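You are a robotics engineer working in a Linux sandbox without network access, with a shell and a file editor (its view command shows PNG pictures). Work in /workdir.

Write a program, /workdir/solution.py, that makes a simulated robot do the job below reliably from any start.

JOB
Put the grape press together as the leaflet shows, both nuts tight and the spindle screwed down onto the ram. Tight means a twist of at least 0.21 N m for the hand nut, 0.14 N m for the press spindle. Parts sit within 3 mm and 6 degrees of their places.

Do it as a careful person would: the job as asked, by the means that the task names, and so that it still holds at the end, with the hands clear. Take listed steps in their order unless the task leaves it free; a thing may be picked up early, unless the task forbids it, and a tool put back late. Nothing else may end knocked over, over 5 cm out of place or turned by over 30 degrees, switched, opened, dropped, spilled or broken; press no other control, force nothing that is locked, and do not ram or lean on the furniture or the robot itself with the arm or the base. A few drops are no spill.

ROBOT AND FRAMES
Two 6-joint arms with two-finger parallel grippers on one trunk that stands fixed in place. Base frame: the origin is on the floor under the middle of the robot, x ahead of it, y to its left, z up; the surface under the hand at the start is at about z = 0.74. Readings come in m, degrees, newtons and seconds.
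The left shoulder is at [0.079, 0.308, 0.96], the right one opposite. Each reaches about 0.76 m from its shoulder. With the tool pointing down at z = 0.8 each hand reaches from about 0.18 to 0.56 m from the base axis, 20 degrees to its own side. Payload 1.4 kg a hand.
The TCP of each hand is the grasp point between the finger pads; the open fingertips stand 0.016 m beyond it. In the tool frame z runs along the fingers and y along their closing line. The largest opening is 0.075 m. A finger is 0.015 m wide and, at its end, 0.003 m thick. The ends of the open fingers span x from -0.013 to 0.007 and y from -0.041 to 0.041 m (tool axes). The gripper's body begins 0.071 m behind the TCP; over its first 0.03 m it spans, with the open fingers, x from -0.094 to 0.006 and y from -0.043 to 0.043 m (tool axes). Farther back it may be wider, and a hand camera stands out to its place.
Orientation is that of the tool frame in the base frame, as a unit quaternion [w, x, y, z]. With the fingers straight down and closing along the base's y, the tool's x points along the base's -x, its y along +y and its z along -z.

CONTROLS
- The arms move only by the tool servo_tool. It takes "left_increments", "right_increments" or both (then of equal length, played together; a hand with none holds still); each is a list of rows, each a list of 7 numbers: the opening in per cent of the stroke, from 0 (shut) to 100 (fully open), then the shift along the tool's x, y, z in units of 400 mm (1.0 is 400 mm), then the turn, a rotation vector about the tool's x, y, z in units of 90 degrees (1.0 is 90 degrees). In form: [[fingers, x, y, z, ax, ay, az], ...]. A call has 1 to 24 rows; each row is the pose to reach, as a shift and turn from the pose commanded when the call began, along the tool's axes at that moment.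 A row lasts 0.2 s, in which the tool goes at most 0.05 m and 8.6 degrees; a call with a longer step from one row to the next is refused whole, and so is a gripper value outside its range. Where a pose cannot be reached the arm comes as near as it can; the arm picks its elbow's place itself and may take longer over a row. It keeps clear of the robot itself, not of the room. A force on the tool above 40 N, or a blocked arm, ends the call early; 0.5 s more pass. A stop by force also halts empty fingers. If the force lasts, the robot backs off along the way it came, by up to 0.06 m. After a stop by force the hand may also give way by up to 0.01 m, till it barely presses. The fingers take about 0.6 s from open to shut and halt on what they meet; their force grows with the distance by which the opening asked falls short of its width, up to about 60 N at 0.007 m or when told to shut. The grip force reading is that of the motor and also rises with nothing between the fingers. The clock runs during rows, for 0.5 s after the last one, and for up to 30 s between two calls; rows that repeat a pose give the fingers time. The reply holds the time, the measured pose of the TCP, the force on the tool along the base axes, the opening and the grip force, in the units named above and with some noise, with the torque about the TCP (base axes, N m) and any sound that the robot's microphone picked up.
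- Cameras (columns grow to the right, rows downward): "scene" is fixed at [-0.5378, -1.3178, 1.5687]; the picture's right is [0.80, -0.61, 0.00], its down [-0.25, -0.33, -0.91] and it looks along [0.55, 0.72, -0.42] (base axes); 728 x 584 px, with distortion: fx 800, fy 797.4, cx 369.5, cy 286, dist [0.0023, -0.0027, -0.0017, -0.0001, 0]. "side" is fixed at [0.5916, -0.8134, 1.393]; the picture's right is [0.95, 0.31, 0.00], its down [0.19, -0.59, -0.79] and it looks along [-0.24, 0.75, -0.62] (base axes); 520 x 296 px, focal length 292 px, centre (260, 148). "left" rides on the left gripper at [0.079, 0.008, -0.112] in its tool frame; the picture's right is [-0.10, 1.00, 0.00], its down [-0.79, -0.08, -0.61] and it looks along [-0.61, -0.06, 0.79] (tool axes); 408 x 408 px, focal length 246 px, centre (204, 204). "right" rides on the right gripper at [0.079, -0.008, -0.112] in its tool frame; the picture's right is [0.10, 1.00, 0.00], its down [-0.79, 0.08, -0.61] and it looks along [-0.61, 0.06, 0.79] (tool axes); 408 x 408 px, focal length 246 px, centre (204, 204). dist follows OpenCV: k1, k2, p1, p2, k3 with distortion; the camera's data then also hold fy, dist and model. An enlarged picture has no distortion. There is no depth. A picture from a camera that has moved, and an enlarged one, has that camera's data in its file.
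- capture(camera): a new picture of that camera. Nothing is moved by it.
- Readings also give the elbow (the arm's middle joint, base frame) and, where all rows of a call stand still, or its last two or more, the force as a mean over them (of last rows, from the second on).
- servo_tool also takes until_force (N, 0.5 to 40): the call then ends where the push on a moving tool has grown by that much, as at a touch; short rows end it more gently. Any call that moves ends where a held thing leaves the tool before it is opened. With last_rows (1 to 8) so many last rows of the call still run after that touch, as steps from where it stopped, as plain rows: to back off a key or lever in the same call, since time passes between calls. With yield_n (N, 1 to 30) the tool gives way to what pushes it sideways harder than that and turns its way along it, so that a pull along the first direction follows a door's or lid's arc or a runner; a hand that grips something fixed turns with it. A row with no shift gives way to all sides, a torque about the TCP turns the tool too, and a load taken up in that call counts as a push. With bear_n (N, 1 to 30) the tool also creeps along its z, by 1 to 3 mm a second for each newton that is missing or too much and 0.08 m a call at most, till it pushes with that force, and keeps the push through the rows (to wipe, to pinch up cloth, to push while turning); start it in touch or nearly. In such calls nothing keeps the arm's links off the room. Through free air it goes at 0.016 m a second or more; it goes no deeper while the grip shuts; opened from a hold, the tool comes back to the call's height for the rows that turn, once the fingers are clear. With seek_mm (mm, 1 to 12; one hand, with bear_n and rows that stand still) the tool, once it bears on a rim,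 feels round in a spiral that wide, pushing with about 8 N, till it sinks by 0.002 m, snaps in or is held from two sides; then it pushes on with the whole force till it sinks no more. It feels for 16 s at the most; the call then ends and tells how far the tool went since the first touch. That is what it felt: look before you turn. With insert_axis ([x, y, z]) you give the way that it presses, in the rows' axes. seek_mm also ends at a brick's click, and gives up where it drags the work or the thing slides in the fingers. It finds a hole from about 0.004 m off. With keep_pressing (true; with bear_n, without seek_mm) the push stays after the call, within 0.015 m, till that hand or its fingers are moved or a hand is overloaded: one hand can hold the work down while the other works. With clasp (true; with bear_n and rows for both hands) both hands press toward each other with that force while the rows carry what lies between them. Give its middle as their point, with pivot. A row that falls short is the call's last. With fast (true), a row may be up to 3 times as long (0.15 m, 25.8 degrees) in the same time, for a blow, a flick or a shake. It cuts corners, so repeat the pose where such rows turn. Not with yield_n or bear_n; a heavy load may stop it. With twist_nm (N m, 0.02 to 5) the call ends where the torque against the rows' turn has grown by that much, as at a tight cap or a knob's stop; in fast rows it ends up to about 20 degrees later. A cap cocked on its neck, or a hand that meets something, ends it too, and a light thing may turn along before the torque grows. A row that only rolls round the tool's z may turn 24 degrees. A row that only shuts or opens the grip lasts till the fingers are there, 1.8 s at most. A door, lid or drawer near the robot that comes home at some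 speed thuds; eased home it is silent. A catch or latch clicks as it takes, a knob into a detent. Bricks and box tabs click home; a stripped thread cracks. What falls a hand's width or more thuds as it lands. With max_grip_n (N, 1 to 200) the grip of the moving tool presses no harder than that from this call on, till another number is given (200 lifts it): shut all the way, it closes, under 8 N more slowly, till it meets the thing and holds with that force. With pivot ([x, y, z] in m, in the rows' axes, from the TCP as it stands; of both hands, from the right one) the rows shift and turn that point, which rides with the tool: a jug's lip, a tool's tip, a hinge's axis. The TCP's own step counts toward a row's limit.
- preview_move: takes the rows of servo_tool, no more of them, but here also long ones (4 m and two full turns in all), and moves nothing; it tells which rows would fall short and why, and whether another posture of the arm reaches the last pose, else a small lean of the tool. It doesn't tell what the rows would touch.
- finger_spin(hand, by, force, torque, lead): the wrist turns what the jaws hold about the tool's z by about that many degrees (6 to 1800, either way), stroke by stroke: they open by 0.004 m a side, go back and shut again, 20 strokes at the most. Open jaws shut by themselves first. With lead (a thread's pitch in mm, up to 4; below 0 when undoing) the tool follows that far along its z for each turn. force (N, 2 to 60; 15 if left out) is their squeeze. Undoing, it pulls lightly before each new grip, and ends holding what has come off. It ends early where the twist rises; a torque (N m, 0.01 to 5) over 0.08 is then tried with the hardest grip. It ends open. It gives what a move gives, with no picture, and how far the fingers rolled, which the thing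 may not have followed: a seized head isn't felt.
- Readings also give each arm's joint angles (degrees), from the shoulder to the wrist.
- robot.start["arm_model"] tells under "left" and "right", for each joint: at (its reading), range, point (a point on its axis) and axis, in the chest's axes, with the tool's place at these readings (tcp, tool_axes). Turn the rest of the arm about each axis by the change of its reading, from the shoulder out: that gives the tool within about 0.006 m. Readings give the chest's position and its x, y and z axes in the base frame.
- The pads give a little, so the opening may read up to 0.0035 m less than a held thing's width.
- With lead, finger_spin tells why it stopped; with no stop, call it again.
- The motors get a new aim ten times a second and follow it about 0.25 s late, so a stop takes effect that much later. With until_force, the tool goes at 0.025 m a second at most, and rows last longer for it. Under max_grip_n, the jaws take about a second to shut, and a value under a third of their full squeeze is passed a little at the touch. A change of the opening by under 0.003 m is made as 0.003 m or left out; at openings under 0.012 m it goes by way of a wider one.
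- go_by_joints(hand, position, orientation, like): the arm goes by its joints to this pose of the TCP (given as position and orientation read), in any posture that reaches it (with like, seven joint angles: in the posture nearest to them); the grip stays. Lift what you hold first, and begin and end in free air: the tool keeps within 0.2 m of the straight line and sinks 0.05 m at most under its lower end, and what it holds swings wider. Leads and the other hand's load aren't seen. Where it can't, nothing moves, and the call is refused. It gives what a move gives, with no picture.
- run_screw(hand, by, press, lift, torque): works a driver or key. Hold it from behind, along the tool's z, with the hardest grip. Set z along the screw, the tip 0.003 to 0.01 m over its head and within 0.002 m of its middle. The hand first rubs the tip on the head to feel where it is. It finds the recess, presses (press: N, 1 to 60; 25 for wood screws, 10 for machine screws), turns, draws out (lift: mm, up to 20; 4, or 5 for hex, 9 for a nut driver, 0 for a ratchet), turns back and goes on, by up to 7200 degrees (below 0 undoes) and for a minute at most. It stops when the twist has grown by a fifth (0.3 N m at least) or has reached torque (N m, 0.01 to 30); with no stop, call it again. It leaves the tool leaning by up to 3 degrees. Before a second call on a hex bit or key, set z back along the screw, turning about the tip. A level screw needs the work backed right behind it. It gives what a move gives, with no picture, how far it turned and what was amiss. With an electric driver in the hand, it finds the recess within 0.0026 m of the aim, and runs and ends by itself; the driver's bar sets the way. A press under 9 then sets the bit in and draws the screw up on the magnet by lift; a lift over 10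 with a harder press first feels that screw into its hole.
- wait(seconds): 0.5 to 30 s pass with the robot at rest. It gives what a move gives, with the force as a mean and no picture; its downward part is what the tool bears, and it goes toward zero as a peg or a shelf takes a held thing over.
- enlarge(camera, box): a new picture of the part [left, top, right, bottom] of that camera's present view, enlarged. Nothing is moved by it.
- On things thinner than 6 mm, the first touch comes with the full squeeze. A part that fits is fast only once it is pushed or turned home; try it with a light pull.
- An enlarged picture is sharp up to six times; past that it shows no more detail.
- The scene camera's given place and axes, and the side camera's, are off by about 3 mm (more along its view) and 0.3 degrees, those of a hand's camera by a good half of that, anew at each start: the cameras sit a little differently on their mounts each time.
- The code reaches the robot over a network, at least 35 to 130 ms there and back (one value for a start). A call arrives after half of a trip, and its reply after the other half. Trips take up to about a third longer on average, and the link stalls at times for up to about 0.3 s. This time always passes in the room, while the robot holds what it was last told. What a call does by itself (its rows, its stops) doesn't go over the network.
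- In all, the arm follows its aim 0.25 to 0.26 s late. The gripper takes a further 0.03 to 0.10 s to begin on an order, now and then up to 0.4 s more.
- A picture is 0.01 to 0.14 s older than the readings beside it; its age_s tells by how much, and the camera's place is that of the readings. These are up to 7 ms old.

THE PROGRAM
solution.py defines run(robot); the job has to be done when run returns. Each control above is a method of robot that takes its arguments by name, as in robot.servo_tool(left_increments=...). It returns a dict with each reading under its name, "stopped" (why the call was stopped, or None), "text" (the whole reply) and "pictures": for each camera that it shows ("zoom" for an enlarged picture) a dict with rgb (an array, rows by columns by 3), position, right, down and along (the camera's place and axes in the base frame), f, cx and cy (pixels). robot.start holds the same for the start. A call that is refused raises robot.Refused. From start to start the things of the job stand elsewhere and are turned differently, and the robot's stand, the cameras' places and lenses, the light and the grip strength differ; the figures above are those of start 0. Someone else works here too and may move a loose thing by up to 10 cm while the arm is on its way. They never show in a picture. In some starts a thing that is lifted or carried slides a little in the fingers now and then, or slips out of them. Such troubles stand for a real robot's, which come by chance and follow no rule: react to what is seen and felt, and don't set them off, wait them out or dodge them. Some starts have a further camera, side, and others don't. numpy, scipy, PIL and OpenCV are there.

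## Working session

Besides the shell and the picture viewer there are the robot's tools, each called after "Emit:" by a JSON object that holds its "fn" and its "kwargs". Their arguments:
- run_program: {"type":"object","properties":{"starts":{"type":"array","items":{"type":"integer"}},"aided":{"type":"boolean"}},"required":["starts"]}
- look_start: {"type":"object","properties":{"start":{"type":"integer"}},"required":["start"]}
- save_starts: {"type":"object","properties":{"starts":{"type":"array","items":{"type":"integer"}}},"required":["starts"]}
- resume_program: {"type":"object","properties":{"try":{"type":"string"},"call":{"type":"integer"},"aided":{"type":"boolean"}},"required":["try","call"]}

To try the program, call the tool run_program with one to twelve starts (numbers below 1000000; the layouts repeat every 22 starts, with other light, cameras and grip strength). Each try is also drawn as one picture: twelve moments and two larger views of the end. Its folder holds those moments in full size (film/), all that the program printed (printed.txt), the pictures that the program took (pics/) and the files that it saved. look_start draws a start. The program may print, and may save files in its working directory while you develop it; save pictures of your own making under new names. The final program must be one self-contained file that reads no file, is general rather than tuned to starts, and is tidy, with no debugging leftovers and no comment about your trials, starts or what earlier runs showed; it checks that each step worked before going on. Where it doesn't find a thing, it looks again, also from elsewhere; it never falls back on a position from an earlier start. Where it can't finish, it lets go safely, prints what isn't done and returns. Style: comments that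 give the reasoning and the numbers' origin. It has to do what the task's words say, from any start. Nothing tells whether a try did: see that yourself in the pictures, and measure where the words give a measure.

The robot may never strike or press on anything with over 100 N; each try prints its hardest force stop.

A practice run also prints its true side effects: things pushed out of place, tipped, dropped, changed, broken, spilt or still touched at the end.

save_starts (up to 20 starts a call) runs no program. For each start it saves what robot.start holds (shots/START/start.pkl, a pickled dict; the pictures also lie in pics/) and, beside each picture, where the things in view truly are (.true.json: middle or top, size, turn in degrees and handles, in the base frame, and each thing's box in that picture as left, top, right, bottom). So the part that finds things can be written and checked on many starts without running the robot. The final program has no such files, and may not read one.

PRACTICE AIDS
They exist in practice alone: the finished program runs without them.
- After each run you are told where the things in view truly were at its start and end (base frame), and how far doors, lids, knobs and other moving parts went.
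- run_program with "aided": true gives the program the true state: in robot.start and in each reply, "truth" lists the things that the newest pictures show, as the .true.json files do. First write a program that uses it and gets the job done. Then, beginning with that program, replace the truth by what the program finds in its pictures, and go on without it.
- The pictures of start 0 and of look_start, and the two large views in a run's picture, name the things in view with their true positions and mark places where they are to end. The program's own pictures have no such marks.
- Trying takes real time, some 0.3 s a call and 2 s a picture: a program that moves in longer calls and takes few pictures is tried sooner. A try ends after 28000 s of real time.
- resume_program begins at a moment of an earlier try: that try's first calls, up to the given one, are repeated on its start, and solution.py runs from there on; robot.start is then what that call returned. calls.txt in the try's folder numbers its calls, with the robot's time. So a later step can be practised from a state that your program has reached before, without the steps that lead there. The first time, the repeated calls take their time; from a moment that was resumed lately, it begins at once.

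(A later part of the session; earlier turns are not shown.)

```bash
cd /workdir; sed -n 1,290p src/g_world.py
```

```text
# ---------------------------------------------------------------------------
# The world: finding the things and keeping track of them
# ---------------------------------------------------------------------------
ARM_REACH = 0.80        # nothing of the job lies farther from both shoulders
HALF_TURN = turn(Z * math.pi)


def along_own(pose, doubt, axes):
    """A covariance given along other axes and about their origin, told along the pose's own."""
    A = adjoint(inv(pose) @ axes)
    return A @ doubt @ A.T


def touch(shape):
    """How near a fallen part has to seem to something to count as touching it."""
    return np.clip(shape.radius / 4, 5 * MM, 9 * MM)


class Thing(Frame):
    def __init__(self, belief, kind):
        super().__init__(belief, None, UPRIGHT, np.zeros((6, 6)))
        self.kind, self.shape = kind, kind.shape
        self.found = False      # and not lost since
        self.socket = None      # the place that it sits in, unless that is the bare table
        self.home = None        # the place that it was last taken from
        self.lost_at = None     # where it was when it got lost, until it is picked up
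        self.perched = False    # whether it has fallen on or against something, and so may lie at any slant
        self.misses = 0         # how often it wasn't where it had been seen, since it was last in a hand
        self.taken = None       # the Grip that it was meant to be taken with
        self.setbacks = []      # the hands, Grips and spots with which taking or putting it has failed

    @property
    def middle(self):
        return apply(self.pose, self.shape.middle)

    @property
    def known(self):
        return self.found and self.root.found

    @property
    def root(self):
        """The thing at the bottom of those that it sits on."""
        return self.parent.root if isinstance(self.parent, Thing) else self

    @property
    def held(self):
        return self.known and isinstance(self.parent, Hand)

    @property
    def place(self):
        """Where it is, as a Socket with the way out of it."""
        if self.socket:
            return Socket(self.parent, self.kind, inv(self.parent.pose) @ self.kind.stance(self.pose),
                          self.socket.stops / MM, self.socket.guided)
        return Socket(None, self.kind, self.kind.stance(self.pose))

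    @property
    def grip(self):
        """The Grip that it is truly held in, with a round thing's roll taken out."""
        pose = inv(self.local)
        roll = math.atan2(pose[0, 1], pose[1, 1]) * self.kind.round
        return Grip(turn(Z * roll) @ pose, self.parent.arm.opening, square=self.taken)

    def play(self, mm, degrees):
        """The covariance of sliding so far: any way in the fingers, else across the table, but for a part that fell."""
        if not self.held:
            fallen = 0.4 * self.perched
            mm, degrees = np.array([1, 1, fallen]) * mm, np.array([fallen, fallen, 1]) * degrees
        return along_own(self.pose, spread(mm, degrees), shift(*self.middle))


def over(depth):
    """The stops for a part that a rod or hole takes over `depth` mm above its seat."""
    return (0, depth + 11, 2.5), (0, depth + 3, 0.8)


class Socket:
    """A place for a kind of part: on the press, in a holder or, with no owner, on the table.

    `stops` are the points on the way in at which to look and correct: mm along its x, mm upward, and how
    near the part has to be there. A `guided` part is led by a rod or hole from the last stop on.
    """

    def __init__(self, owner, kind, local, stops=((0, 25, 6), (0, 6, 2.5)), guided=False, wobble=0):
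        self.owner, self.kind, self.local, self.guided, self.wobble = owner, kind, local, guided, wobble
        self.stops = np.array(stops) * MM
        self.start = self       # where the fingers leave the part

    @property
    def pose(self):
        return self.owner.pose @ self.local if self.owner else self.local

    @property
    def way(self):
        """The stops as shifts in the base frame."""
        return self.stops[:, :2] @ (self.pose[:3, [0, 2]].T if self.owner else np.array([X, Z]))

    def miss(self, thing):
        """The step from this place to the thing, leaving out turns that make no difference."""
        step = min((step_to(self.pose @ S, thing.pose) for S in self.kind.turns), key=lambda s: norm(s[3:]))
        step[5] *= not self.kind.round
        return step


class Camera(Frame):
    def __init__(self, belief, hand, picture):
        self.given = inv(hand.arm.read) @ camera_pose(picture)
        super().__init__(belief, hand, self.given, spread(2, 0.25))
        self.name, self.whole = hand.arm.side, View.of(picture)
        # The gripper's body, low in the middle of the picture, is a neutral grey.
        height, width = picture["rgb"].shape[:2]
        body = picture["rgb"][3 * height // 4:, 3 * width // 8:5 * width // 8].mean(axis=(0, 1))
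        self.balance = body.mean() / body

    def shows(self, tools, points):
        """The share of the points that lie in the picture's upper half, clear of the gripper, for a stack of tool poses."""
        seen_at = np.linalg.inv(tools @ self.local)[..., :3, :] @ np.c_[points, np.ones(len(points))].T
        pixels = self.whole.project(seen_at.swapaxes(-1, -2))
        return (self.whole.inside(pixels) & (pixels[..., 1] < self.whole.centre[1])).mean(axis=-1)


class World:
    def __init__(self, robot):
        self.robot, self.belief = robot, Belief()
        self.hands = [Hand(self.belief, Arm(robot, side)) for side in ("left", "right")]
        self.cameras = {hand: Camera(self.belief, hand, robot.start["pictures"][hand.arm.side]) for hand in self.hands}
        self.things = [Thing(self.belief, kind) for kind in KINDS for _ in range(kind.count)]
        self.trunk = trunk_shape(), shift(*robot.start["chest position"])
        self.leads = []         # spots that are worth a look for what is missing
        self.strays = []        # the kinds of the things that have got lost, until they have been looked for
        self.trodden = []       # points on which things have stood, so the table is there
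        self.thorough = False   # whether things are looked for that may have fallen
        self.lenient = False    # whether a poorer likeness will do, since no better one is to be found
        holder, stand = self.one(HOLDER), self.one(TUBE_STAND)
        self.racks = [Socket(stand, TUBE, shift(0, y * MM, PEG_FOOT * MM), over(PEG_TOP - PEG_FOOT), True)
                      for y in (-PEG_Y, PEG_Y)]
        self.racks += [Socket(holder, STAPLE, shift(x * MM, 0, (HOLDER_TOP - LEG) * MM), over(LEG), True)
                       for x in STAPLE_HOLES]
        self.racks += [Socket(holder, SPINDLE, shift(SPINDLE_HOLE * MM, 0, 0), over(HOLDER_TOP), True)]
        self.sockets = list(self.racks)     # and the places in the press that have been worked on

    def all(self, kind):
        return [thing for thing in self.things if thing.kind is kind]

    def one(self, kind):
        return self.all(kind)[0]

    def known(self, but=()):
        return [thing for thing in self.things if thing.known and thing not in but]

    def loose(self, but=()):
        """The parts that lie about."""
        return [thing for thing in self.known(but) if thing.kind.mass and thing.parent is None]

    def doubt(self, frame, other):
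        """How far off the one may be, sideways, as seen from the other."""
        return math.sqrt(np.linalg.eigvalsh(self.belief.doubt_between(frame, other)[:3, :3])[-1])

    def sitter(self, socket):
        return next((thing for thing in self.known() if thing.socket is socket), None)

    def grasp(self, hand, thing, grip):
        """The pads bring a part to their middle and square it up; along them it stays where it was."""
        error = min((step_to(thing.place.pose @ S @ grip.pose, hand.pose) for S in thing.kind.turns), key=norm)
        squared = error * [0, 1, 0, 1, 0, 1]
        self.trodden.append(apply(thing.pose, thing.shape.skin))
        thing.home, thing.taken = thing.socket or thing.place, grip
        thing.lost_at, thing.perched, thing.misses = None, False, 0
        self.belief.attach(thing, hand)
        thing.local, thing.socket = moved(UPRIGHT, squared) @ thing.local, None
        doubt = spread(1, (2.5, 2, 2.5)) + np.outer(squared, squared) / 3
        self.belief.loosen(thing, along_own(thing.pose, doubt, hand.pose))
        hand.arm.carry(thing.kind.mass, apply(thing.local, thing.shape.middle))

    def release(self, thing, place):
        self.belief.attach(thing, place.owner)
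        thing.socket = place if place.owner else None
        self.belief.loosen(thing, spread(1.5, 1.5))

    def bed(self, thing, place):
        """A part that seems to lie on its seat lies flat on it. That leaves the pictures only two axes to tell."""
        miss = place.miss(thing) * [0, 0, 1, 1, 1, 0]
        if place.owner and abs(miss[2]) < 5 * MM and norm(miss[3:]) < 5 * DEG:
            weight = np.diag([0, 0, 1, 1, 1, 0]) @ np.linalg.inv(spread(0.4, 0.5))
            self.belief.fuse(thing, place.owner, moved(thing.local, -miss), weight)

    def lose(self, thing):
        self.leads.append(thing.middle)
        self.strays.append(thing.kind)
        self.thorough = True
        thing.misses += not thing.held
        if thing.held:
            # A part that slips out tells nothing against the place that it was bound for.
            del thing.setbacks[-1:]
        if thing.lost_at is None and thing.kind.mass:
            thing.lost_at = thing.middle
        self.belief.attach(thing, None)
        thing.found, thing.socket = False, None

    # --- pictures

    def picture(self, camera, points=None):
        """A new View: the whole picture, or enlarged to the given points in the base frame."""
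        if points is None:
            picture = self.robot.capture(camera=camera.name)["pictures"][camera.name]
        else:
            whole, points = camera.whole, apply(inv(camera.pose), points)
            pixels = np.clip(whole.project(points), 0, whole.size)
            low, high = pixels.min(axis=0), pixels.max(axis=0)
            least = max(1 / 6, whole.focal / max(points[:, 2].mean(), 0.1) / FINEST)
            size = np.floor(whole.size * np.clip(((high - low) / whole.size).max(), least, 1))
            corner = np.round(np.clip((low + high - size) / 2, 0, whole.size - size))
            box = [int(v) for v in (*corner, *(corner + size))]
            picture = self.robot.enlarge(camera=camera.name, box=box)["pictures"]["zoom"]
        # The camera's place has more digits than the hand's reading.
        arm = camera.parent.arm
        arm.read = camera_pose(picture) @ inv(camera.given)
        arm.q = arm.joints(arm.read)
        for hand in self.hands:
            hand.age()
        return View.of(picture, camera.balance)

    def robot_balls(self, camera):
        """The balls of both arms in a camera's frame, without those round the camera itself."""
        centres, radii = map(np.concatenate, zip(*(hand.arm.balls(hand.q, hand.arm.opening) for hand in self.hands)))
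        centres = apply(inv(camera.pose), centres)
        ahead = centres[:, 2] > radii + 0.012
        return centres[ahead], radii[ahead] + 0.8 * MM

    def cover(self, camera, shape, pose, but):
        """A test of which points (camera's frame) on a shape are hidden by the robot or by other things."""
        middle, to_camera = apply(pose, shape.middle), inv(camera.pose)

        def in_the_way(centres, radii):
            along = np.clip(centres @ middle / (middle @ middle), 0, 1)
            return lengths(centres - along[..., None] * middle) < radii + shape.radius + 0.03

        centres, radii = self.robot_balls(camera)
        near = in_the_way(centres, radii)
        centres, radii = centres[near], radii[near]
        solids = [(thing.shape, to_camera @ thing.pose) for thing in self.things
                  if thing is not but and (thing.known or (thing.found and thing.root is but))]
        solids = [(s, inv(T)) for s, T in solids if in_the_way(apply(T, s.middle), s.extent)]
        solids.append((self.trunk[0], inv(to_camera @ self.trunk[1])))

        def hidden(points):
            along = np.clip(points @ centres.T / (points ** 2).sum(axis=1)[:, None], 0, 1)
            covered = (lengths(centres - along[..., None] * points[:, None]) < radii).any(axis=1)
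            for solid, T in solids:
                covered |= solid.hides(apply(T, points), T[:3, 3])
            return covered
        return hidden

    def behind_trunk(self, hand, tools, point):
        """Whether the robot's trunk hides a point from the hand's camera, for a pose of the tool or a stack of them."""
        eyes = (tools @ self.cameras[hand].local)[..., None, :3, 3]
        sight = point + np.linspace(0.1, 0.95, 12)[:, None] * (eyes - point)
        return self.trunk[0].distance(apply(inv(self.trunk[1]), sight)).min(axis=-1) < 5 * MM

    def in_sight(self, hand, tool, thing):
        """Whether, from this pose of the tool, the things round about leave most of a thing free to be seen."""
        points, eye = apply(thing.pose, thing.shape.skin[:30]), (tool @ self.cameras[hand].local)[:3, 3]
        hidden = np.zeros(len(points), bool)
        for other in self.known():
            if other.root is not thing.root and norm(other.middle - eye) < norm(thing.middle - eye) + other.shape.extent:
                hidden |= other.shape.hides(apply(inv(other.pose), points), apply(inv(other.pose), eye))
        return hidden.mean() < 0.3 and not self.behind_trunk(hand, tool, thing.middle)

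    def fit(self, view, camera, thing, extra=0, near=None):
        """The best Fit of a thing, searched for as widely as it is in doubt and by `extra` more, or just `near` a pose."""
        guess, shape = inv(camera.pose) @ thing.pose, thing.shape
        doubt = self.belief.doubt_between(thing, camera) + extra
        start, reach = (guess, None) if near is None else (near, 1.5 * MM)
        hidden = self.cover(camera, shape, start, thing)
        if thing.kind is DISH and view.focal / norm(start[:3, 3]) > 800:     # its holes are then 3 pixels wide
            return SieveFit(view, shape, guess, doubt, hidden, start)
        unrolled = np.diag([1, 1, 1, 1, 1, 0.01 if thing.kind.round else 1])
        lobed = thing.kind.round and thing.kind.period and doubt[5, 5] > (5 * DEG) ** 2
        rolls = np.arange(-2, 2) * thing.kind.period / 4 * DEG if lobed else [0]
        fits = [Fit(view, shape, guess, doubt, hidden, pose @ turn(Z * roll), reach)
                for pose, roll in itertools.product(variants(view, shape, start, unrolled @ doubt @ unrolled), rolls)]
        return max(fits, key=lambda fit: fit.merit)

    def take(self, fit, frame, camera):
        """Takes a Fit into the filter, unless it is too poor for what it claims. True if it was taken."""
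        # Shapes and edges are true only to tenths of a mm, and less in depth.
        middle = shift(*fit.shape.middle)
        sight = (inv(middle) @ inv(fit.pose))[:3, 3]
```

```bash
cd /workdir; sed -n 291,530p src/g_world.py
```

```text
        floor = spread(0.15, 0.15 + 0.02 / fit.shape.radius)
        floor[:3, :3] += np.outer(sight, sight) * (0.002 + 0.12 * MM / fit.shape.radius) ** 2
        soften = np.linalg.inv(np.eye(6) + fit.weight @ along_own(UPRIGHT, floor, middle))
        weight = soften @ fit.weight
        step = step_to(inv(camera.pose) @ frame.pose, fit.pose)
        surprise = step @ np.linalg.solve(np.eye(6) + weight @ self.belief.doubt_between(frame, camera), weight) @ step
        if surprise > 25 and isinstance(frame, Thing):
            # Five times the doubt: either the fit is wrong, or the thing has moved and the arm mustn't be blamed for it.
            if norm(sight) > 0.3 and not (fit.sure and fit.share > 0.6):
                return False
            step = adjoint(inv(middle)) @ step
            self.belief.loosen(frame, frame.play(norm(step[:3]) / MM, norm(step[3:]) / DEG))
        self.belief.fuse(frame, camera, fit.pose, weight, soften @ fit.pull)
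        return True

    def track(self, view, camera, thing):
        """Measures a thing in a picture. True if it was seen, False if it is plainly gone, else None."""
        points = apply(inv(camera.pose) @ thing.pose, thing.shape.skin)
        if not (view.inside(view.project(points)) & (points[:, 2] > 0.02)).any():
            return None
        fit = self.fit(view, camera, thing, spread(0.7, 0.5))
        if thing.kind is DISH and not isinstance(fit, SieveFit):
            return None
        plain = fit.share > 0.6 or (thing.held and fit.share > 0.25)
        near = norm(points.mean(axis=0)) < 0.38
        if (plain and not fit.sure) or (near and fit.share > 0.25 and fit.support < 0.63):
            wider = self.fit(view, camera, thing, thing.play(6, 7) + spread(0.7, 0.5))
            fit = wider if wider.merit > fit.merit + 0.1 and wider.support > 0.85 else fit
        if fit.pixels > 50 and fit.support > 0.63 and fit.colour > (0.3 if fit.support > 0.9 else 0.55):
            return self.take(fit, thing, camera) or None
        return False if plain and near and fit.merit < 0.85 and fit.support < 0.63 else None

    def see_fingers(self, view, camera):
        """Finds how the camera truly sits on its hand, from the fingers in its picture."""
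        hand, shape = camera.parent, fingers_shape(camera.parent.arm.opening)
        guess = inv(camera.local)
        solids = [(thing.shape, inv(thing.pose) @ camera.pose) for thing in self.known()]
        fit = Fit(view, shape, guess, self.belief.doubt_between(hand, camera) + spread(0.3, 0.1),
                  lambda points: np.any([s.hides(apply(T, points), T[:3, 3]) for s, T in solids] + [points[:, 2] < 0], axis=0))
        if fit.support > 0.7 and fit.share > 0.7:
            self.take(fit, hand, camera)

    def look(self, hand, things=(), closely=None):
        """Measures all that the hand's camera shows, then `things` again, enlarged to the points `closely`.

        Returns those of them that were seen. Loose things that are plainly gone are forgotten.
        """
        camera = self.cameras[hand]
        view = self.picture(camera)
        if not any(thing.held for thing in self.things):
            self.see_fingers(view, camera)
        seen = set()
        for thing in self.known():
            # The same view errs the same way again, so older pictures mustn't outweigh the newest.
            self.belief.loosen(thing, thing.play(0.2, 0.2) if thing.held else thing.play(0.1, 0.03))
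            found = self.track(view, camera, thing)
            seen |= {thing} if found else set()
            if found is False and not thing.held and not thing.socket:
                self.lose(thing)
        if closely is not None:
            view = self.picture(camera, closely)
            seen |= {thing for thing in things if thing.known and self.track(view, camera, thing)}
        return seen

    # --- searching

    def clashes(self, kind, pose, camera):
        """Whether a thing at this pose would lie inside a known one, or mostly behind them."""
        points, eye = apply(pose, kind.shape.spots[:80]), camera.pose[:3, 3]
        inside, behind = np.zeros((2, len(points)), bool)
        for other in self.known():
            T = inv(other.pose)
            if norm(other.middle - pose[:3, 3]) < other.shape.extent + 2 * kind.shape.radius + 0.2:
                inside |= other.shape.distance(apply(T, points)) < 1.5 * MM
                behind |= other.shape.hides(apply(T, points), apply(T, eye))
        return inside.mean() > 0.15 or behind.mean() > 0.6

    def likely(self, view, camera, kind, cells, pitch):
        """Those of the cells (base frame) that the picture shows with some of the kind's colour.

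        With each comes a reduced picture in which the kind is small, and the reach in it of half a pitch.
        """
        middles, radius = apply(inv(camera.pose), cells), kind.shape.radius
        scales = view.focal / np.maximum(middles[:, 2], 1e-3)
        shown = view.inside(view.project(middles), -scales[:, None] * pitch / 2)
        shown &= (middles[:, 2] > 0.12) & (lengths(middles) < 0.8)
        for cell, middle, scale in zip(cells[shown], middles[shown], scales[shown]):
            level = view.reduced(radius * scale / 26)
            scale *= level.focal / view.focal
            reach = min(math.ceil(0.62 * pitch * scale), WIDEST_SCAN)
            near = int(reach + 0.7 * radius * scale)
            x, y = np.maximum(np.round(level.project(middle)).astype(int) - near, 0)
            around = level.layers[:, y:y + 2 * near, x:x + 2 * near]
            cue = around[SLANTS + kind.stuff] * (around[:SLANTS].max(axis=0) > 0.3 if kind.stuff >= PALE else 1)
            if cue.sum() > 0.08 * (radius * scale) ** 2:
                yield cell, level, reach

    def propose(self, view, camera, kind, shape):
        """Poses on the table at which the picture suggests a thing of this kind and shape, the likeliest first."""
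        to_camera, eye = inv(camera.pose), camera.pose[:3, 3]
        pitch = max(0.04, 0.6 * shape.radius)
        poses = kind.lying(12 if shape.radius > 0.04 else 20, kind.rests + kind.falls * self.thorough)
        height = apply(poses[0], shape.middle)[2]
        cells = np.array([(x, y, height) for x in np.arange(-0.4, 0.95, pitch) for y in np.arange(-1.1, 1.1, pitch)])
        away = np.min([lengths((cells - hand.arm.base)[:, :2]) for hand in self.hands], axis=0)
        found = [(*match(level, shape, to_camera @ shift(*cell * (X + Y)) @ pose, reach), pose) for cell, level, reach in
                 self.likely(view, camera, kind, cells[away < ARM_REACH + shape.extent / 2], pitch) for pose in poses
                 if kind is not LEAFLET or unit(eye - cell) @ pose[:3, 2] > 0.25]      # edge on, its drawing is just a line
        proposals = []
        for score, guess, pose in sorted(found, key=lambda entry: -entry[0])[:80]:
            middle, ray = apply(pose, shape.middle), apply(camera.pose @ guess, shape.middle) - eye
            pose = shift(*(eye + ray * (middle - eye)[2] / ray[2] - middle)) @ pose
            again = any(norm(gap(pose, other) * [1, 1, 1, 0.1, 0.1, 0.1]) < 0.012 for other in proposals)
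            if score > 0.4 and len(proposals) < 8 and not again and not self.clashes(kind, pose, camera):
                proposals.append(pose)
        return proposals

    def headroom(self, points, table=TABLE):
        """How far points are from the table and from the things on it."""
        return np.min([points[..., 2] - table] + [thing.shape.distance(apply(inv(thing.pose), points))
                                                  for thing in self.known() if not thing.held], axis=0)

    def leans(self, shape, pose):
        """Whether a shape touches anything but the table."""
        return self.headroom(apply(pose, shape.skin), 0).min() < touch(shape)

    def perch(self, shape, pose, eye):
        """The pose, slid along the line of sight to where the shape comes to rest on something; None if that is far."""
        sight = apply(pose, shape.middle) - eye
        slides = np.linspace(-0.2, 0.2, 33)[:, None] * sight
        # Its slant is known only roughly, so a few points may dip in.
        free = (self.headroom(apply(pose, shape.skin[:70]) + slides[:, None]) < 0).mean(axis=1) < 0.04
        stops = np.flatnonzero(free[:-1] & ~free[1:])
        return shift(*slides[stops[np.abs(stops - 16).argmin()]]) @ pose if len(stops) else None

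    def propped(self, shape, pose):
        """Whether a shape would stay as it lies: its middle has to be amid the points at which it touches."""
        points, middle = apply(pose, shape.skin), apply(pose, shape.middle)
        touching = points[self.headroom(points) < touch(shape), :2].astype(np.float32)
        return (len(touching) > 2 and (self.lenient or self.leans(shape, pose))
                and cv2.pointPolygonTest(cv2.convexHull(touching), middle[:2].tolist(), True) > -1.3 * touch(shape))

    def propose_fallen(self, view, camera, thing):
        """Poses, at any slant, in which a lost part may lie on or against other things."""
        shape, to_camera, eye = thing.shape, inv(camera.pose), camera.pose[:3, 3]
        pitch = max(0.04, 0.6 * shape.radius)
        steps = np.arange(-0.2, 0.21, pitch)
        cells = np.array([(x, y, TABLE + z) for x in thing.lost_at[0] + steps for y in thing.lost_at[1] + steps
                          for z in (0.025, 0.065, 0.105, 0.145)])
        near = np.any([other.shape.distance(apply(inv(other.pose), cells)) < shape.radius for other in self.known()], axis=0)
        found = [(*match(level, shape, to_camera @ shift(*cell) @ pose, reach), level) for cell, level, reach in
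                 self.likely(view, camera, thing.kind, cells[near], pitch) for pose in thing.kind.tumbles]
        tried, proposals = [], []
        for _, guess, level in sorted(found, key=lambda entry: -entry[0])[:400]:
            if len(tried) < 60 and all(norm(gap(guess, other) * [1, 1, 0.2, 0.1, 0.1, 0.1]) > 0.012 for other in tried):
                tried.append(guess)
                score, guess = climb(level, shape, guess)
                pose = self.perch(shape, camera.pose @ guess, eye)
                if pose is not None and not self.clashes(thing.kind, pose, camera) and self.propped(shape, pose):
                    proposals.append((match(level, shape, to_camera @ pose, 2)[0], pose))
        return [pose for _, pose in sorted(proposals, key=lambda entry: -entry[0])[:10]]

    def suppose(self, thing, pose, socket=None, mm=8, degrees=4):
        """Starts the thing's estimate afresh, in a socket or on the table, free to have slid and turned so far."""
        owner = socket and socket.owner
        thing.socket = socket
        thing.perched = thing.lost_at is not None and not socket and (self.lenient or self.leans(thing.shape, pose))
        self.belief.restart(thing, owner, inv(owner.pose) @ pose if owner else pose, spread(0.3, 0.3))
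        rolling = spread(0, Z * 20 * thing.kind.round)
        self.belief.loosen(thing, rolling + (spread(1, 1) if socket else thing.play(mm, degrees)))

    def search(self, hand):
        """Looks in the hand's picture for the things that are missing."""
        camera = self.cameras[hand]
        view = self.picture(camera)
        for centre, radius in zip(*self.robot_balls(camera)):
            cv2.circle(view.blind, np.round(view.project(centre)).astype(int).tolist(),
                       int(view.focal * radius / centre[2]) + 2, 1.0, -1)
        for kind in KINDS:
            missing = [thing for thing in self.all(kind) if not thing.found]
            # A tube on its peg looks like one on the table farther off, so its stand has to be known first.
            if not missing or (kind is TUBE and not self.one(TUBE_STAND).known):
                continue
            options = [(s.pose, s) for s in self.sockets if s.kind is kind and s.owner.known and not self.sitter(s)]
            if kind is TUBE and not self.thorough:
                self.leads += [pose[:3, 3] for pose, _ in options[:1]]
            for shape in [kind.shape] * (kind is not TUBE or self.thorough) + [LADEN_STAND] * (kind is TUBE_STAND):
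                options += [(pose, None) for pose in self.propose(view, camera, kind, shape)]
            if missing[0].lost_at is not None:
                options += [(pose, None) for pose in self.propose_fallen(view, camera, missing[0])]
            hints, glimpses = [], []
            for pose, socket in options:
                self.suppose(missing[0], pose, socket)
                fit = self.fit(view, camera, missing[0])
                # A corner of one white block looks like a corner of the other.
                whole = fit.share > (0.85 if kind in (HOLDER, TUBE_STAND) else 0.5)
                if whole and fit.support > 0.65 and fit.colour > 0.6:
                    hints.append((fit, pose, socket))
                elif fit.share > 0.35 and fit.sure:
                    glimpses.append((fit.merit, apply(pose, kind.shape.middle)))
            hints.sort(key=lambda hint: -hint[0].merit)
            while hints and missing:
                first = hints[0][0].pose
                rivals = [hint for hint in hints if norm(np.cross(unit(apply(first, kind.shape.middle)),
                                                                  apply(hint[0].pose, kind.shape.middle))) < 0.03]
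                hints = [hint for hint in hints if not any(hint is rival for rival in rivals)]
                if self.clashes(kind, camera.pose @ first, camera):
                    continue
                if self.confirm(missing[0], camera, rivals):
                    missing.pop(0)
            if missing and glimpses:
                self.leads.append(max(glimpses, key=lambda glimpse: glimpse[0])[1])

    def confirm(self, thing, camera, rivals):
        """Accepts the best of rival readings of one spot, if an enlarged picture bears it out."""
        corners = apply(camera.pose @ rivals[0][0].pose, thing.shape.skin)
        view = self.picture(camera, np.vstack([corners + 0.006, corners - 0.006]))
        closer = []
        for fit, pose, socket in rivals[:5]:
            self.suppose(thing, pose, socket)
            closer.append((self.fit(view, camera, thing, near=fit.pose), pose, socket))
        fit, pose, socket = max(closer, key=lambda hint: hint[0].merit + 0.1 * bool(hint[2]))
        if thing.kind in (PAN, HOLDER):
            # Only a spout or some holes tell these from their half turn.
            self.suppose(thing, pose @ HALF_TURN)
            turned = self.fit(view, camera, thing, near=fit.pose @ HALF_TURN)
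            if abs(turned.support - fit.support) < 0.03:
                return False
            fit, pose = (turned, pose @ HALF_TURN) if turned.support > fit.support else (fit, pose)
        # Look-alikes reach a support of 0.8 at the most, and 0.7 for the kinds whose dark or mirroring edges show poorly.
        needed = min((0.72 if thing.kind in (PAN, TUBE, NUT, SPINDLE) else 0.83) + 0.03 * thing.misses, 0.86)
        thing.found = (fit.support > needed and fit.colour > 0.77) or (self.lenient and fit.support > 0.72 and fit.colour > 0.68)
        # Any grey strut has a tube's sides, but not its ends.
        thing.found &= thing.kind is not TUBE or bool(socket) or fit.ends > 0.45
        if thing.found:
            self.suppose(thing, pose, socket, 50, 20)
            self.take(fit, thing, camera)
        elif fit.support > (0.62 if rivals[0][0].sure else 0.68) and fit.colour > 0.8:
            self.leads.append(apply(pose, thing.shape.middle))
        return thing.found
```

```bash
cd /workdir; cat src/h_plan.py
```

```text
# ---------------------------------------------------------------------------
# Planning: which hand takes a part how, where it changes grip, and how the arm gets there
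# ---------------------------------------------------------------------------
ROOM = 20 * MM          # kept on the way
STRAY = 40 * MM         # how far the soft arm may swing off its path at full speed; slower, it strays that much less
GAP = 12 * MM           # how much wider than a part the fingers open
REACH_IN = 32 * MM      # from this far back the fingers go in straight
REGRIP = 2.5            # the cost of setting a part down and taking it up again


class Surroundings:
    """All that an arm has to keep clear of, leaving out the things in `but`."""

    def __init__(self, world, hand, but=()):
        self.hand = hand
        self.solids = [world.trunk] + [(thing.shape, thing.pose) for thing in world.known(but) if not thing.held]
        other = next(h for h in world.hands if h is not hand)
        self.other = [balls[FINGERS:] for balls in other.arm.balls(other.q, other.arm.opening)]

    def balls(self, q, opening):
        """The arm's balls; those of body and links, which were measured more coarsely, are made larger."""
        centres, radii = self.hand.arm.balls(q, opening)
        return centres, radii + np.where(np.arange(len(radii)) < FINGERS, 0, radii / 5)

    @staticmethod
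    def distance(centres, radii, solids, most=1.5 * ROOM):
        """The least distance of each set of balls from the solids, up to `most`."""
        least = np.full(centres.shape[:-1], most)
        radii = np.broadcast_to(radii, least.shape)
        for shape, pose in solids:
            local = apply(inv(pose), centres)
            near = np.maximum(shape.bounds[0] - local, local - shape.bounds[1]).max(axis=-1) < radii + least
            least[near] = np.minimum(least[near], shape.distance(local[near]) - radii[near])
        return least.min(axis=-1)

    def clearance(self, q, opening, held=None, most=1.5 * ROOM):
        """How far the arm and what it holds are from everything else, for a stack of postures."""
        centres, radii = self.balls(q, opening)
        apart = (lengths(centres[:, FINGERS:, None] - self.other[0]) - self.other[1]).min(axis=-1) - radii[FINGERS:]
        if held:
            T = self.hand.arm.tool(q) @ held.local
            centres = np.concatenate([centres, held.shape.skin @ T[:, :3, :3].swapaxes(1, 2) + T[:, None, :3, 3]], axis=1)
            radii = np.r_[radii, np.zeros(len(held.shape.skin))]
        return np.minimum.reduce([self.distance(centres, radii, self.solids, most), apart.min(axis=-1), self.hand.arm.folded(q),
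                                  (centres[..., 2] - radii).min(axis=-1) - TABLE])

    def opening(self, tool, width):
        """The opening that gives the fingers the most room on their way in to a pose."""
        q = self.hand.arm.joints(np.array([tool @ shift(0, 0, -back) for back in np.linspace(0, REACH_IN, 5)]))
        openings = np.minimum(width + GAP * np.array([0.7, 1, 1.3, 1.6, 2]), STROKE)
        rooms = [self.distance(*(part[..., :FINGERS, :] if part.ndim > 1 else part[:FINGERS] for part in self.balls(q, opening)),
                               self.solids).min() - opening / 20 for opening in openings]
        return openings[np.argmax(rooms)]

    def exposure(self, points):
        """What it would cost to lose a part there: more from higher up, over other things, and toward the trunk."""
        crowd = sum(np.exp(-(lengths((points - apply(pose, shape.middle))[..., :2]) / (0.7 * shape.radius + 0.03)) ** 2)
                    for shape, pose in self.solids[1:])
        return (points[..., 2] - TABLE) / 0.1 + crowd + 3 * ramp(points[..., 0], 0.24, 0.17)

    def detours(self, ends):
        """Postures round the way between two others: with the arm drawn back, and with the tool higher or aside."""
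        arm, between = self.hand.arm, np.linspace(*ends, 5)
        raised = [q + np.array([0, -back, fold, back - fold - tip, 0, 0]) * DEG
                  for q in between[::2] for back in (6, 14, 28, 45) for fold in (-12, 5, 25) for tip in (0, 20)]
        tools = arm.tool(between)
        low, high = sorted(tools[[0, -1], 2, 3])
        asides = [0 * X] + [(0.12 if heading % 90 else 0.07) * radial(heading) for heading in range(0, 360, 45)]
        aside = arm.joints(np.array([shift(*way + Z * (height - T[2, 3])) @ T for T in tools for way in asides
                                     for height in (low + 0.015, (low + high) / 2 + 0.03, high + 0.015, high + 0.08)]))
        return np.vstack([np.clip(raised, LOWEST + 3 * DEG, HIGHEST - 3 * DEG), aside[slack(aside) > 5 * DEG]])

    def path(self, goal, opening, held=None):
        """Postures to go through from the present one to the goal. Parts are carried low and over the bare table."""
        arm, ends = self.hand.arm, np.array([self.hand.q, goal])
        nodes = np.vstack([ends, self.detours(ends)])
        tight, places = self.clearance(ends, opening, held), arm.tool(ends)[:, :3, 3]

        def clear(q, room):
            # Next to its ends the way may be as narrow as they are.
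            away = lengths(arm.tool(q)[:, None, :3, 3] - places)
            return self.clearance(q, opening, held) > np.minimum(room, (tight - 1.5 * MM + 0.15 * away).min(axis=1))

        for room in (ROOM, ROOM / 2):
            free = nodes[clear(nodes, room)]
            apart = lengths((free[:, None] - free) * [1, 1, 1, 0.6, 0.5, 0.3])
            costs = apart + 0.2
            if held:
                middles = (arm.tool(free) @ held.local)[:, :3] @ np.r_[held.shape.middle, 1]
                legs = middles - middles[:, None]
                costs += 1.2 * lengths(legs) * sum(self.exposure(middles[:, None] + share * legs) for share in (0.125, 0.375, 0.625, 0.875))
            tried = set()
            while len(tried) < 800:
                total, before = shortest_path(costs, indices=0, return_predecessors=True)
                if total[1] == np.inf:
                    break
                way = [1]
                while way[0]:
                    way.insert(0, before[way[0]])
                legs = [leg for leg in zip(way, way[1:]) if leg not in tried]
                if not legs:
                    return list(free[way[1:]])
                i, j = legs[0]
                tried.add((i, j))
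                if not clear(np.linspace(free[i], free[j], 3 + int(norm(free[j] - free[i]) / (2.5 * DEG))), room).all():
                    costs[i, j] = costs[j, i] = np.inf
                    # Legs that begin and end near these two postures are likely to be blocked as well.
                    alike = np.outer(*np.exp(-(apart[[i, j]] / 0.35) ** 2))
                    costs += 0.8 * (alike + alike.T)
        raise Trouble(f"the {arm.side} arm finds no clear way")

    def paced(self, start, goal, opening, held):
        """Runs of postures a row apart, one run to a call: easing in and out, and slower where there is less room."""
        q = np.linspace(start, goal, 41)
        steps = row_lengths(self.hand.arm.tool(q))
        room = self.clearance((q[1:] + q[:-1]) / 2, opening, held, 2.5 * STRAY)
        along = np.cumsum(steps) - steps / 2
        # The pace changes by 0.12 of the full speed from row to row; it is down well before a narrow spot.
        paces = np.r_[np.clip(room / (2.5 * STRAY), 0.18, 0.6 if held else 0.9), 0.15, 0.15]
        paces = np.sqrt(paces ** 2 + 0.24 * np.abs(along[:, None] - np.r_[along, 0, steps.sum()])).min(axis=1)
        times = np.r_[0, np.cumsum(steps / paces + 1e-6)]
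        if times[-1] > MOST_ROWS - 3:
            middle = q[np.searchsorted(times, times[-1] / 2)]
            return self.paced(start, middle, opening, held) + self.paced(middle, goal, opening, held)
        shares = np.interp(np.linspace(0, times[-1], math.ceil(times[-1]) + 1)[1:], times, np.linspace(0, 1, 41))
        return [start + shares[:, None] * (goal - start)]


class Planner:
    def __init__(self, world):
        self.world = world

    def rate(self, hand, thing, place, grips, roughly=False, spare=1.0, planned=()):
        """The cost of each grip on the thing at a place, for each of its equal turns; inf where it won't do.

        `roughly` asks only whether the arm reaches; `spare` scales the margins asked for; `planned` are
        places to count as filled.
        """
        tools = place.pose @ thing.kind.turns @ np.array([grip.pose for grip in grips])[:, None]
        # The pads are to lie beside the part, not over and under it; only the large parts stand far enough off the table for more.
        askew = np.abs(tools[..., 2, 1])
        costs = np.where(askew < (0.8 if thing.kind in (HALF, BAR) else 0.6), 4 * askew + [[grip.cost] for grip in grips], np.inf)
        fit = np.nonzero(costs < np.inf)
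        # The empty hand comes and goes along its fingers, the part along the place's way.
        poses = [tools[fit] @ shift(0, 0, -back) for back in ((0,) if roughly else (0, 0.4 * REACH_IN, REACH_IN))]
        poses += [shift(*stop) @ tools[fit] for stop in place.way[:1 if roughly else None]]
        q = hand.arm.joints(np.stack(poses, axis=1))
        loose = slack(q - hand.offset).min(axis=1)
        # A stretched arm is softer, and a wrist bent far sideways follows less well.
        stretch = ramp(q[:, 0, 2], 75 * DEG, LOWEST[2]) + (q[:, 0, 4] / HIGHEST[4]) ** 2
        own = np.where(loose > spare * 2.5 * DEG, stretch + 2 * ramp(loose, 14 * DEG, 2.5 * DEG) ** 2, np.inf)
        if not roughly:
            around = Surroundings(self.world, hand, [thing])
            around.solids += [(other.kind.shape, other.pose) for other in planned]
            widths = np.array([grip.width for grip in grips])[fit[0]]
            for width in set(widths):
                some = (widths == width) & (own < np.inf)
                centres, radii = around.balls(q[some], width + GAP)
                room = np.minimum(around.distance(centres, radii, around.solids), hand.arm.folded(q[some])).min(axis=1, initial=1)
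                # The open fingers also have to get past the part itself, which looks the same at every turn.
                itself = around.distance(centres[:, :3], radii, [(thing.shape, place.pose)]).min(axis=1, initial=1)
                # A lean that is a little off takes the camera and the body much farther off than the fingers.
                table = (centres[:, 0, :, 2] - radii - 6 * MM * (np.arange(len(radii)) >= FINGERS)).min(axis=1, initial=1) - TABLE
                own[some] += np.where(np.minimum.reduce([room, itself, table]) > (spare - 0.5) * 3 * MM,
                                      3 * ramp(room, 14 * MM, 0) ** 2 + 2 * ramp(itself, 4.5 * MM, 1.5 * MM)
                                      + 1.5 * ramp(table, 2.5 * MM, 0), np.inf)
            own += 6 * self.world.behind_trunk(hand, poses[2], apply(place.pose, thing.shape.middle))
            if place.owner:
                landmarks = apply(place.owner.root.pose, place.owner.root.shape.skin[:60])
                own += 2 * ramp(self.world.cameras[hand].shows(shift(*place.way[-1]) @ tools[fit], landmarks), 0.15, 0)
        if place.guided and thing.kind is SPINDLE:
            # From above, its knob hides its tip.
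            eyes = (inv(place.pose) @ tools[fit] @ self.world.cameras[hand].local)[:, :3, 3]
            own += 5 * ramp(unit(eyes)[:, 2], math.cos(29 * DEG), math.cos(17 * DEG))
        costs[fit] += own
        # What has failed here before is shunned: that hand a little, and that very grip more.
        failed = [grip for who, grip, spot in thing.setbacks if who is hand and norm(spot - place.pose[:3, 3]) < 0.06]
        return costs + [[len(failed) + 2.5 * failed.count(grip.square)] for grip in grips]

    def spare_places(self, thing):
        """Where the thing can be set down between grips: in its holder, or on the table amid the things' places."""
        kind, others = thing.kind, self.world.known([thing])
        places = [rack for rack in self.world.racks
                  if rack.kind is kind and rack.owner.known and self.world.sitter(rack) in (None, thing)]
        points = np.vstack(self.world.trodden + [apply(other.pose, other.shape.skin) for other in self.world.known() if not other.held])
        table = cv2.convexHull(points[points[:, 2] < TABLE + 0.03, :2].astype(np.float32))
        cells = np.array([(x, y, 0) for x in np.arange(0.22, 0.66, 0.035) for y in np.arange(-0.45, 0.75, 0.035)
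                          if cv2.pointPolygonTest(table, (float(x), float(y)), True) > 0.6 * kind.shape.radius])
        solids = [(other.shape, other.pose) for other in others]
        for rest, wobble in kind.layings:
            stops = (0, 25, 6), (0, 6, 1 if wobble == TOTTERS else 2.5)
            for pose in kind.lying(30, [rest]):
                room = Surroundings.distance(apply(pose, kind.shape.skin[:60]) + cells[:, None], 0, solids)
                places += [Socket(None, kind, shift(*cell) @ pose, stops, wobble=wobble) for cell in cells[room > ROOM]]
        if thing.held and not thing.home.owner and Surroundings.distance(apply(thing.home.pose, kind.shape.skin), 0, solids) > 0:
            places.append(thing.home)
        return places

    def haven(self, thing, shunned=()):
        """The nearest spare place, away from the `shunned` things, where the hand can set down what it holds; else its home."""
        def cost(place):
            near = sum(ramp(norm((place.pose[:3, 3] - other.middle)[:2]) - other.shape.radius, 0.16, 0.08) for other in shunned)
            return norm(gap(thing.pose, place.pose)[:3]) + place.wobble + near / 2

        places = sorted(self.spare_places(thing), key=cost)
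        return next((place for place in places if self.rate(thing.parent, thing, place, [thing.grip], spare=0.4).min() < np.inf),
                    thing.home)

    def takes(self, thing, spare):
        """For each hand and grip: the cost of taking the thing where it is, and the Grip to go in with."""
        place, grips, found = thing.place, thing.kind.grips, []
        for hand in self.world.hands:
            found += zip(self.rate(hand, thing, place, grips, spare=spare).min(axis=1), grips)
        if min(cost for cost, _ in found) > 4:
            for k, (hand, grip) in enumerate(itertools.product(self.world.hands, grips)):
                costs = self.rate(hand, thing, place, grip.makeshifts, spare=0.6 * spare).min(axis=1) + 1
                if costs.min() < found[k][0]:
                    found[k] = costs.min(), grip.makeshifts[costs.argmin()]
        # A part that lies on top of it would be lifted along and fall.
        lifted = apply(thing.pose, thing.shape.skin) + np.array([5, 12, 22])[:, None, None] * MM * Z
        pinned = Surroundings.distance(lifted, 0, [(other.shape, other.pose) for other in self.world.loose([thing])]).min() < -1 * MM
        return [(cost + 10 * pinned, grip) for cost, grip in found]

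    def easiest(self, thing):
        """The cost, the hand and the Grip of the best way to take a thing."""
        holds = zip(self.takes(thing, 1), itertools.product(self.world.hands, thing.kind.grips))
        return min(((cost, hand, grip) for (cost, grip), (hand, _) in holds), key=lambda take: take[0])

    def blocker(self, thing):
        """A loose part that makes this one so hard to take that it is better moved first, or None."""
        best, least = None, min(self.easiest(thing)[0], 25)
        for other in self.world.loose([thing]) if least > 2 * REGRIP else ():
            if norm(other.middle - thing.middle) < 0.12 + other.shape.radius + thing.shape.radius:
                other.found = False
                cost = self.easiest(thing)[0] + REGRIP
                other.found = True
                if cost < least and (cost := cost + self.easiest(other)[0] / 2) < least:
                    best, least = other, cost
        return best

    def route(self, thing, goal, spare=1.0):
        """The first leg of the best way to the goal: the hand, its Grip, the place to go to, and the whole cost."""
        kind, hands = thing.kind, self.world.hands
        holds = list(itertools.product(hands, kind.grips))
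        if thing.held:
            first = [(np.inf, None)] * len(holds) + [(0, thing.grip)]
            holds.append((thing.parent, thing.grip))
        else:
            first = self.takes(thing, spare)

        def row(place, roughly):
            costs = [self.rate(hand, thing, place, kind.grips, roughly, spare).min(axis=1) for hand in hands]
            if thing.held:
                # A part that is in the hand already is worth narrower margins.
                costs.append(self.rate(thing.parent, thing, place, [holds[-1][1]], roughly, 0.4 * spare).min(axis=1))
            detour = sum(norm((place.pose - end.pose)[:2, 3]) for end in (thing, goal)) - norm((thing.pose - goal.pose)[:2, 3])
            return np.concatenate(costs) + (place is not goal) * (REGRIP + place.wobble + 1.5 * detour) / 2

        taking = np.array([cost for cost, _ in first])
        places, costs = [goal], row(goal, False)[None]
        if (taking + costs[0]).min() > taking.min() + costs[0].min() + REGRIP or np.isinf(taking + costs[0]).all():
            places += self.spare_places(thing)
            costs = np.array([costs[0]] + [row(place, True) for place in places[1:]])
        # Places are checked for room only once the best way leads through them.
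        checked = np.arange(len(places)) == 0
        # Once a part has fallen over, the way is planned afresh.
        last = checked | [place.wobble == TOPPLES for place in places]
        while True:
            onward, steps = np.where(last, 0, np.inf), []
            for _ in range(3):
                totals = costs + onward[:, None]
                by_hold = totals.min(axis=0)
                steps.append((totals.argmin(axis=0), (costs + by_hold).argmin(axis=1)))
                onward = np.where(last, 0, (costs + by_hold).min(axis=1))
            hold, total = (taking + by_hold).argmin(), (taking + by_hold).min()
            if total == np.inf:
                raise Trouble(f"no hand gets the {kind.name} to its place")
            way = [steps[-1][0][hold]]
            for next_place, next_hold in steps[-2::-1]:
                way.append(way[-1] if last[way[-1]] else next_place[next_hold[way[-1]]])
            if checked[way].all():
                return holds[hold][0], first[hold][1], places[way[0]], total
            for k in way:
                if not checked[k]:
                    costs[k], checked[k] = row(places[k], False), True
            # The longer the search, the more an unchecked place has to promise.
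            costs[~checked] += 0.01

    def strokes(self, thing, thread):
        """The hand, the Grip and the turns to go through, clockwise, that screw a knob down in few and easy strokes."""
        kind, options = thing.kind, []
        wide = [Grip(grip.pose, min(grip.width + GAP, STROKE - GAP), grip.cost) for grip in kind.grips
                if grip.width > 0.03 and grip.pose[2, 2] < -0.3]
        ends = [Socket(None, kind, kind.stance(pose), [(0, 0, 0)]) for pose in (thing.pose, thread.pose)]
        for hand in self.world.hands:
            costs = np.maximum(*[self.rate(hand, thing, place, wide) for place in ends])
            for (grip, row), first, count in itertools.product(zip(wide, costs), range(len(kind.turns)), range(3, 14)):
                run = first - np.arange(count)
                options.append((row[run].mean() + 12 / (count - 1), hand, grip, run * math.tau / len(kind.turns)))
        cost, *best = min(options, key=lambda option: option[0])
        if cost == np.inf:
            raise Trouble(f"no hand can turn the {kind.name}")
        return best
```

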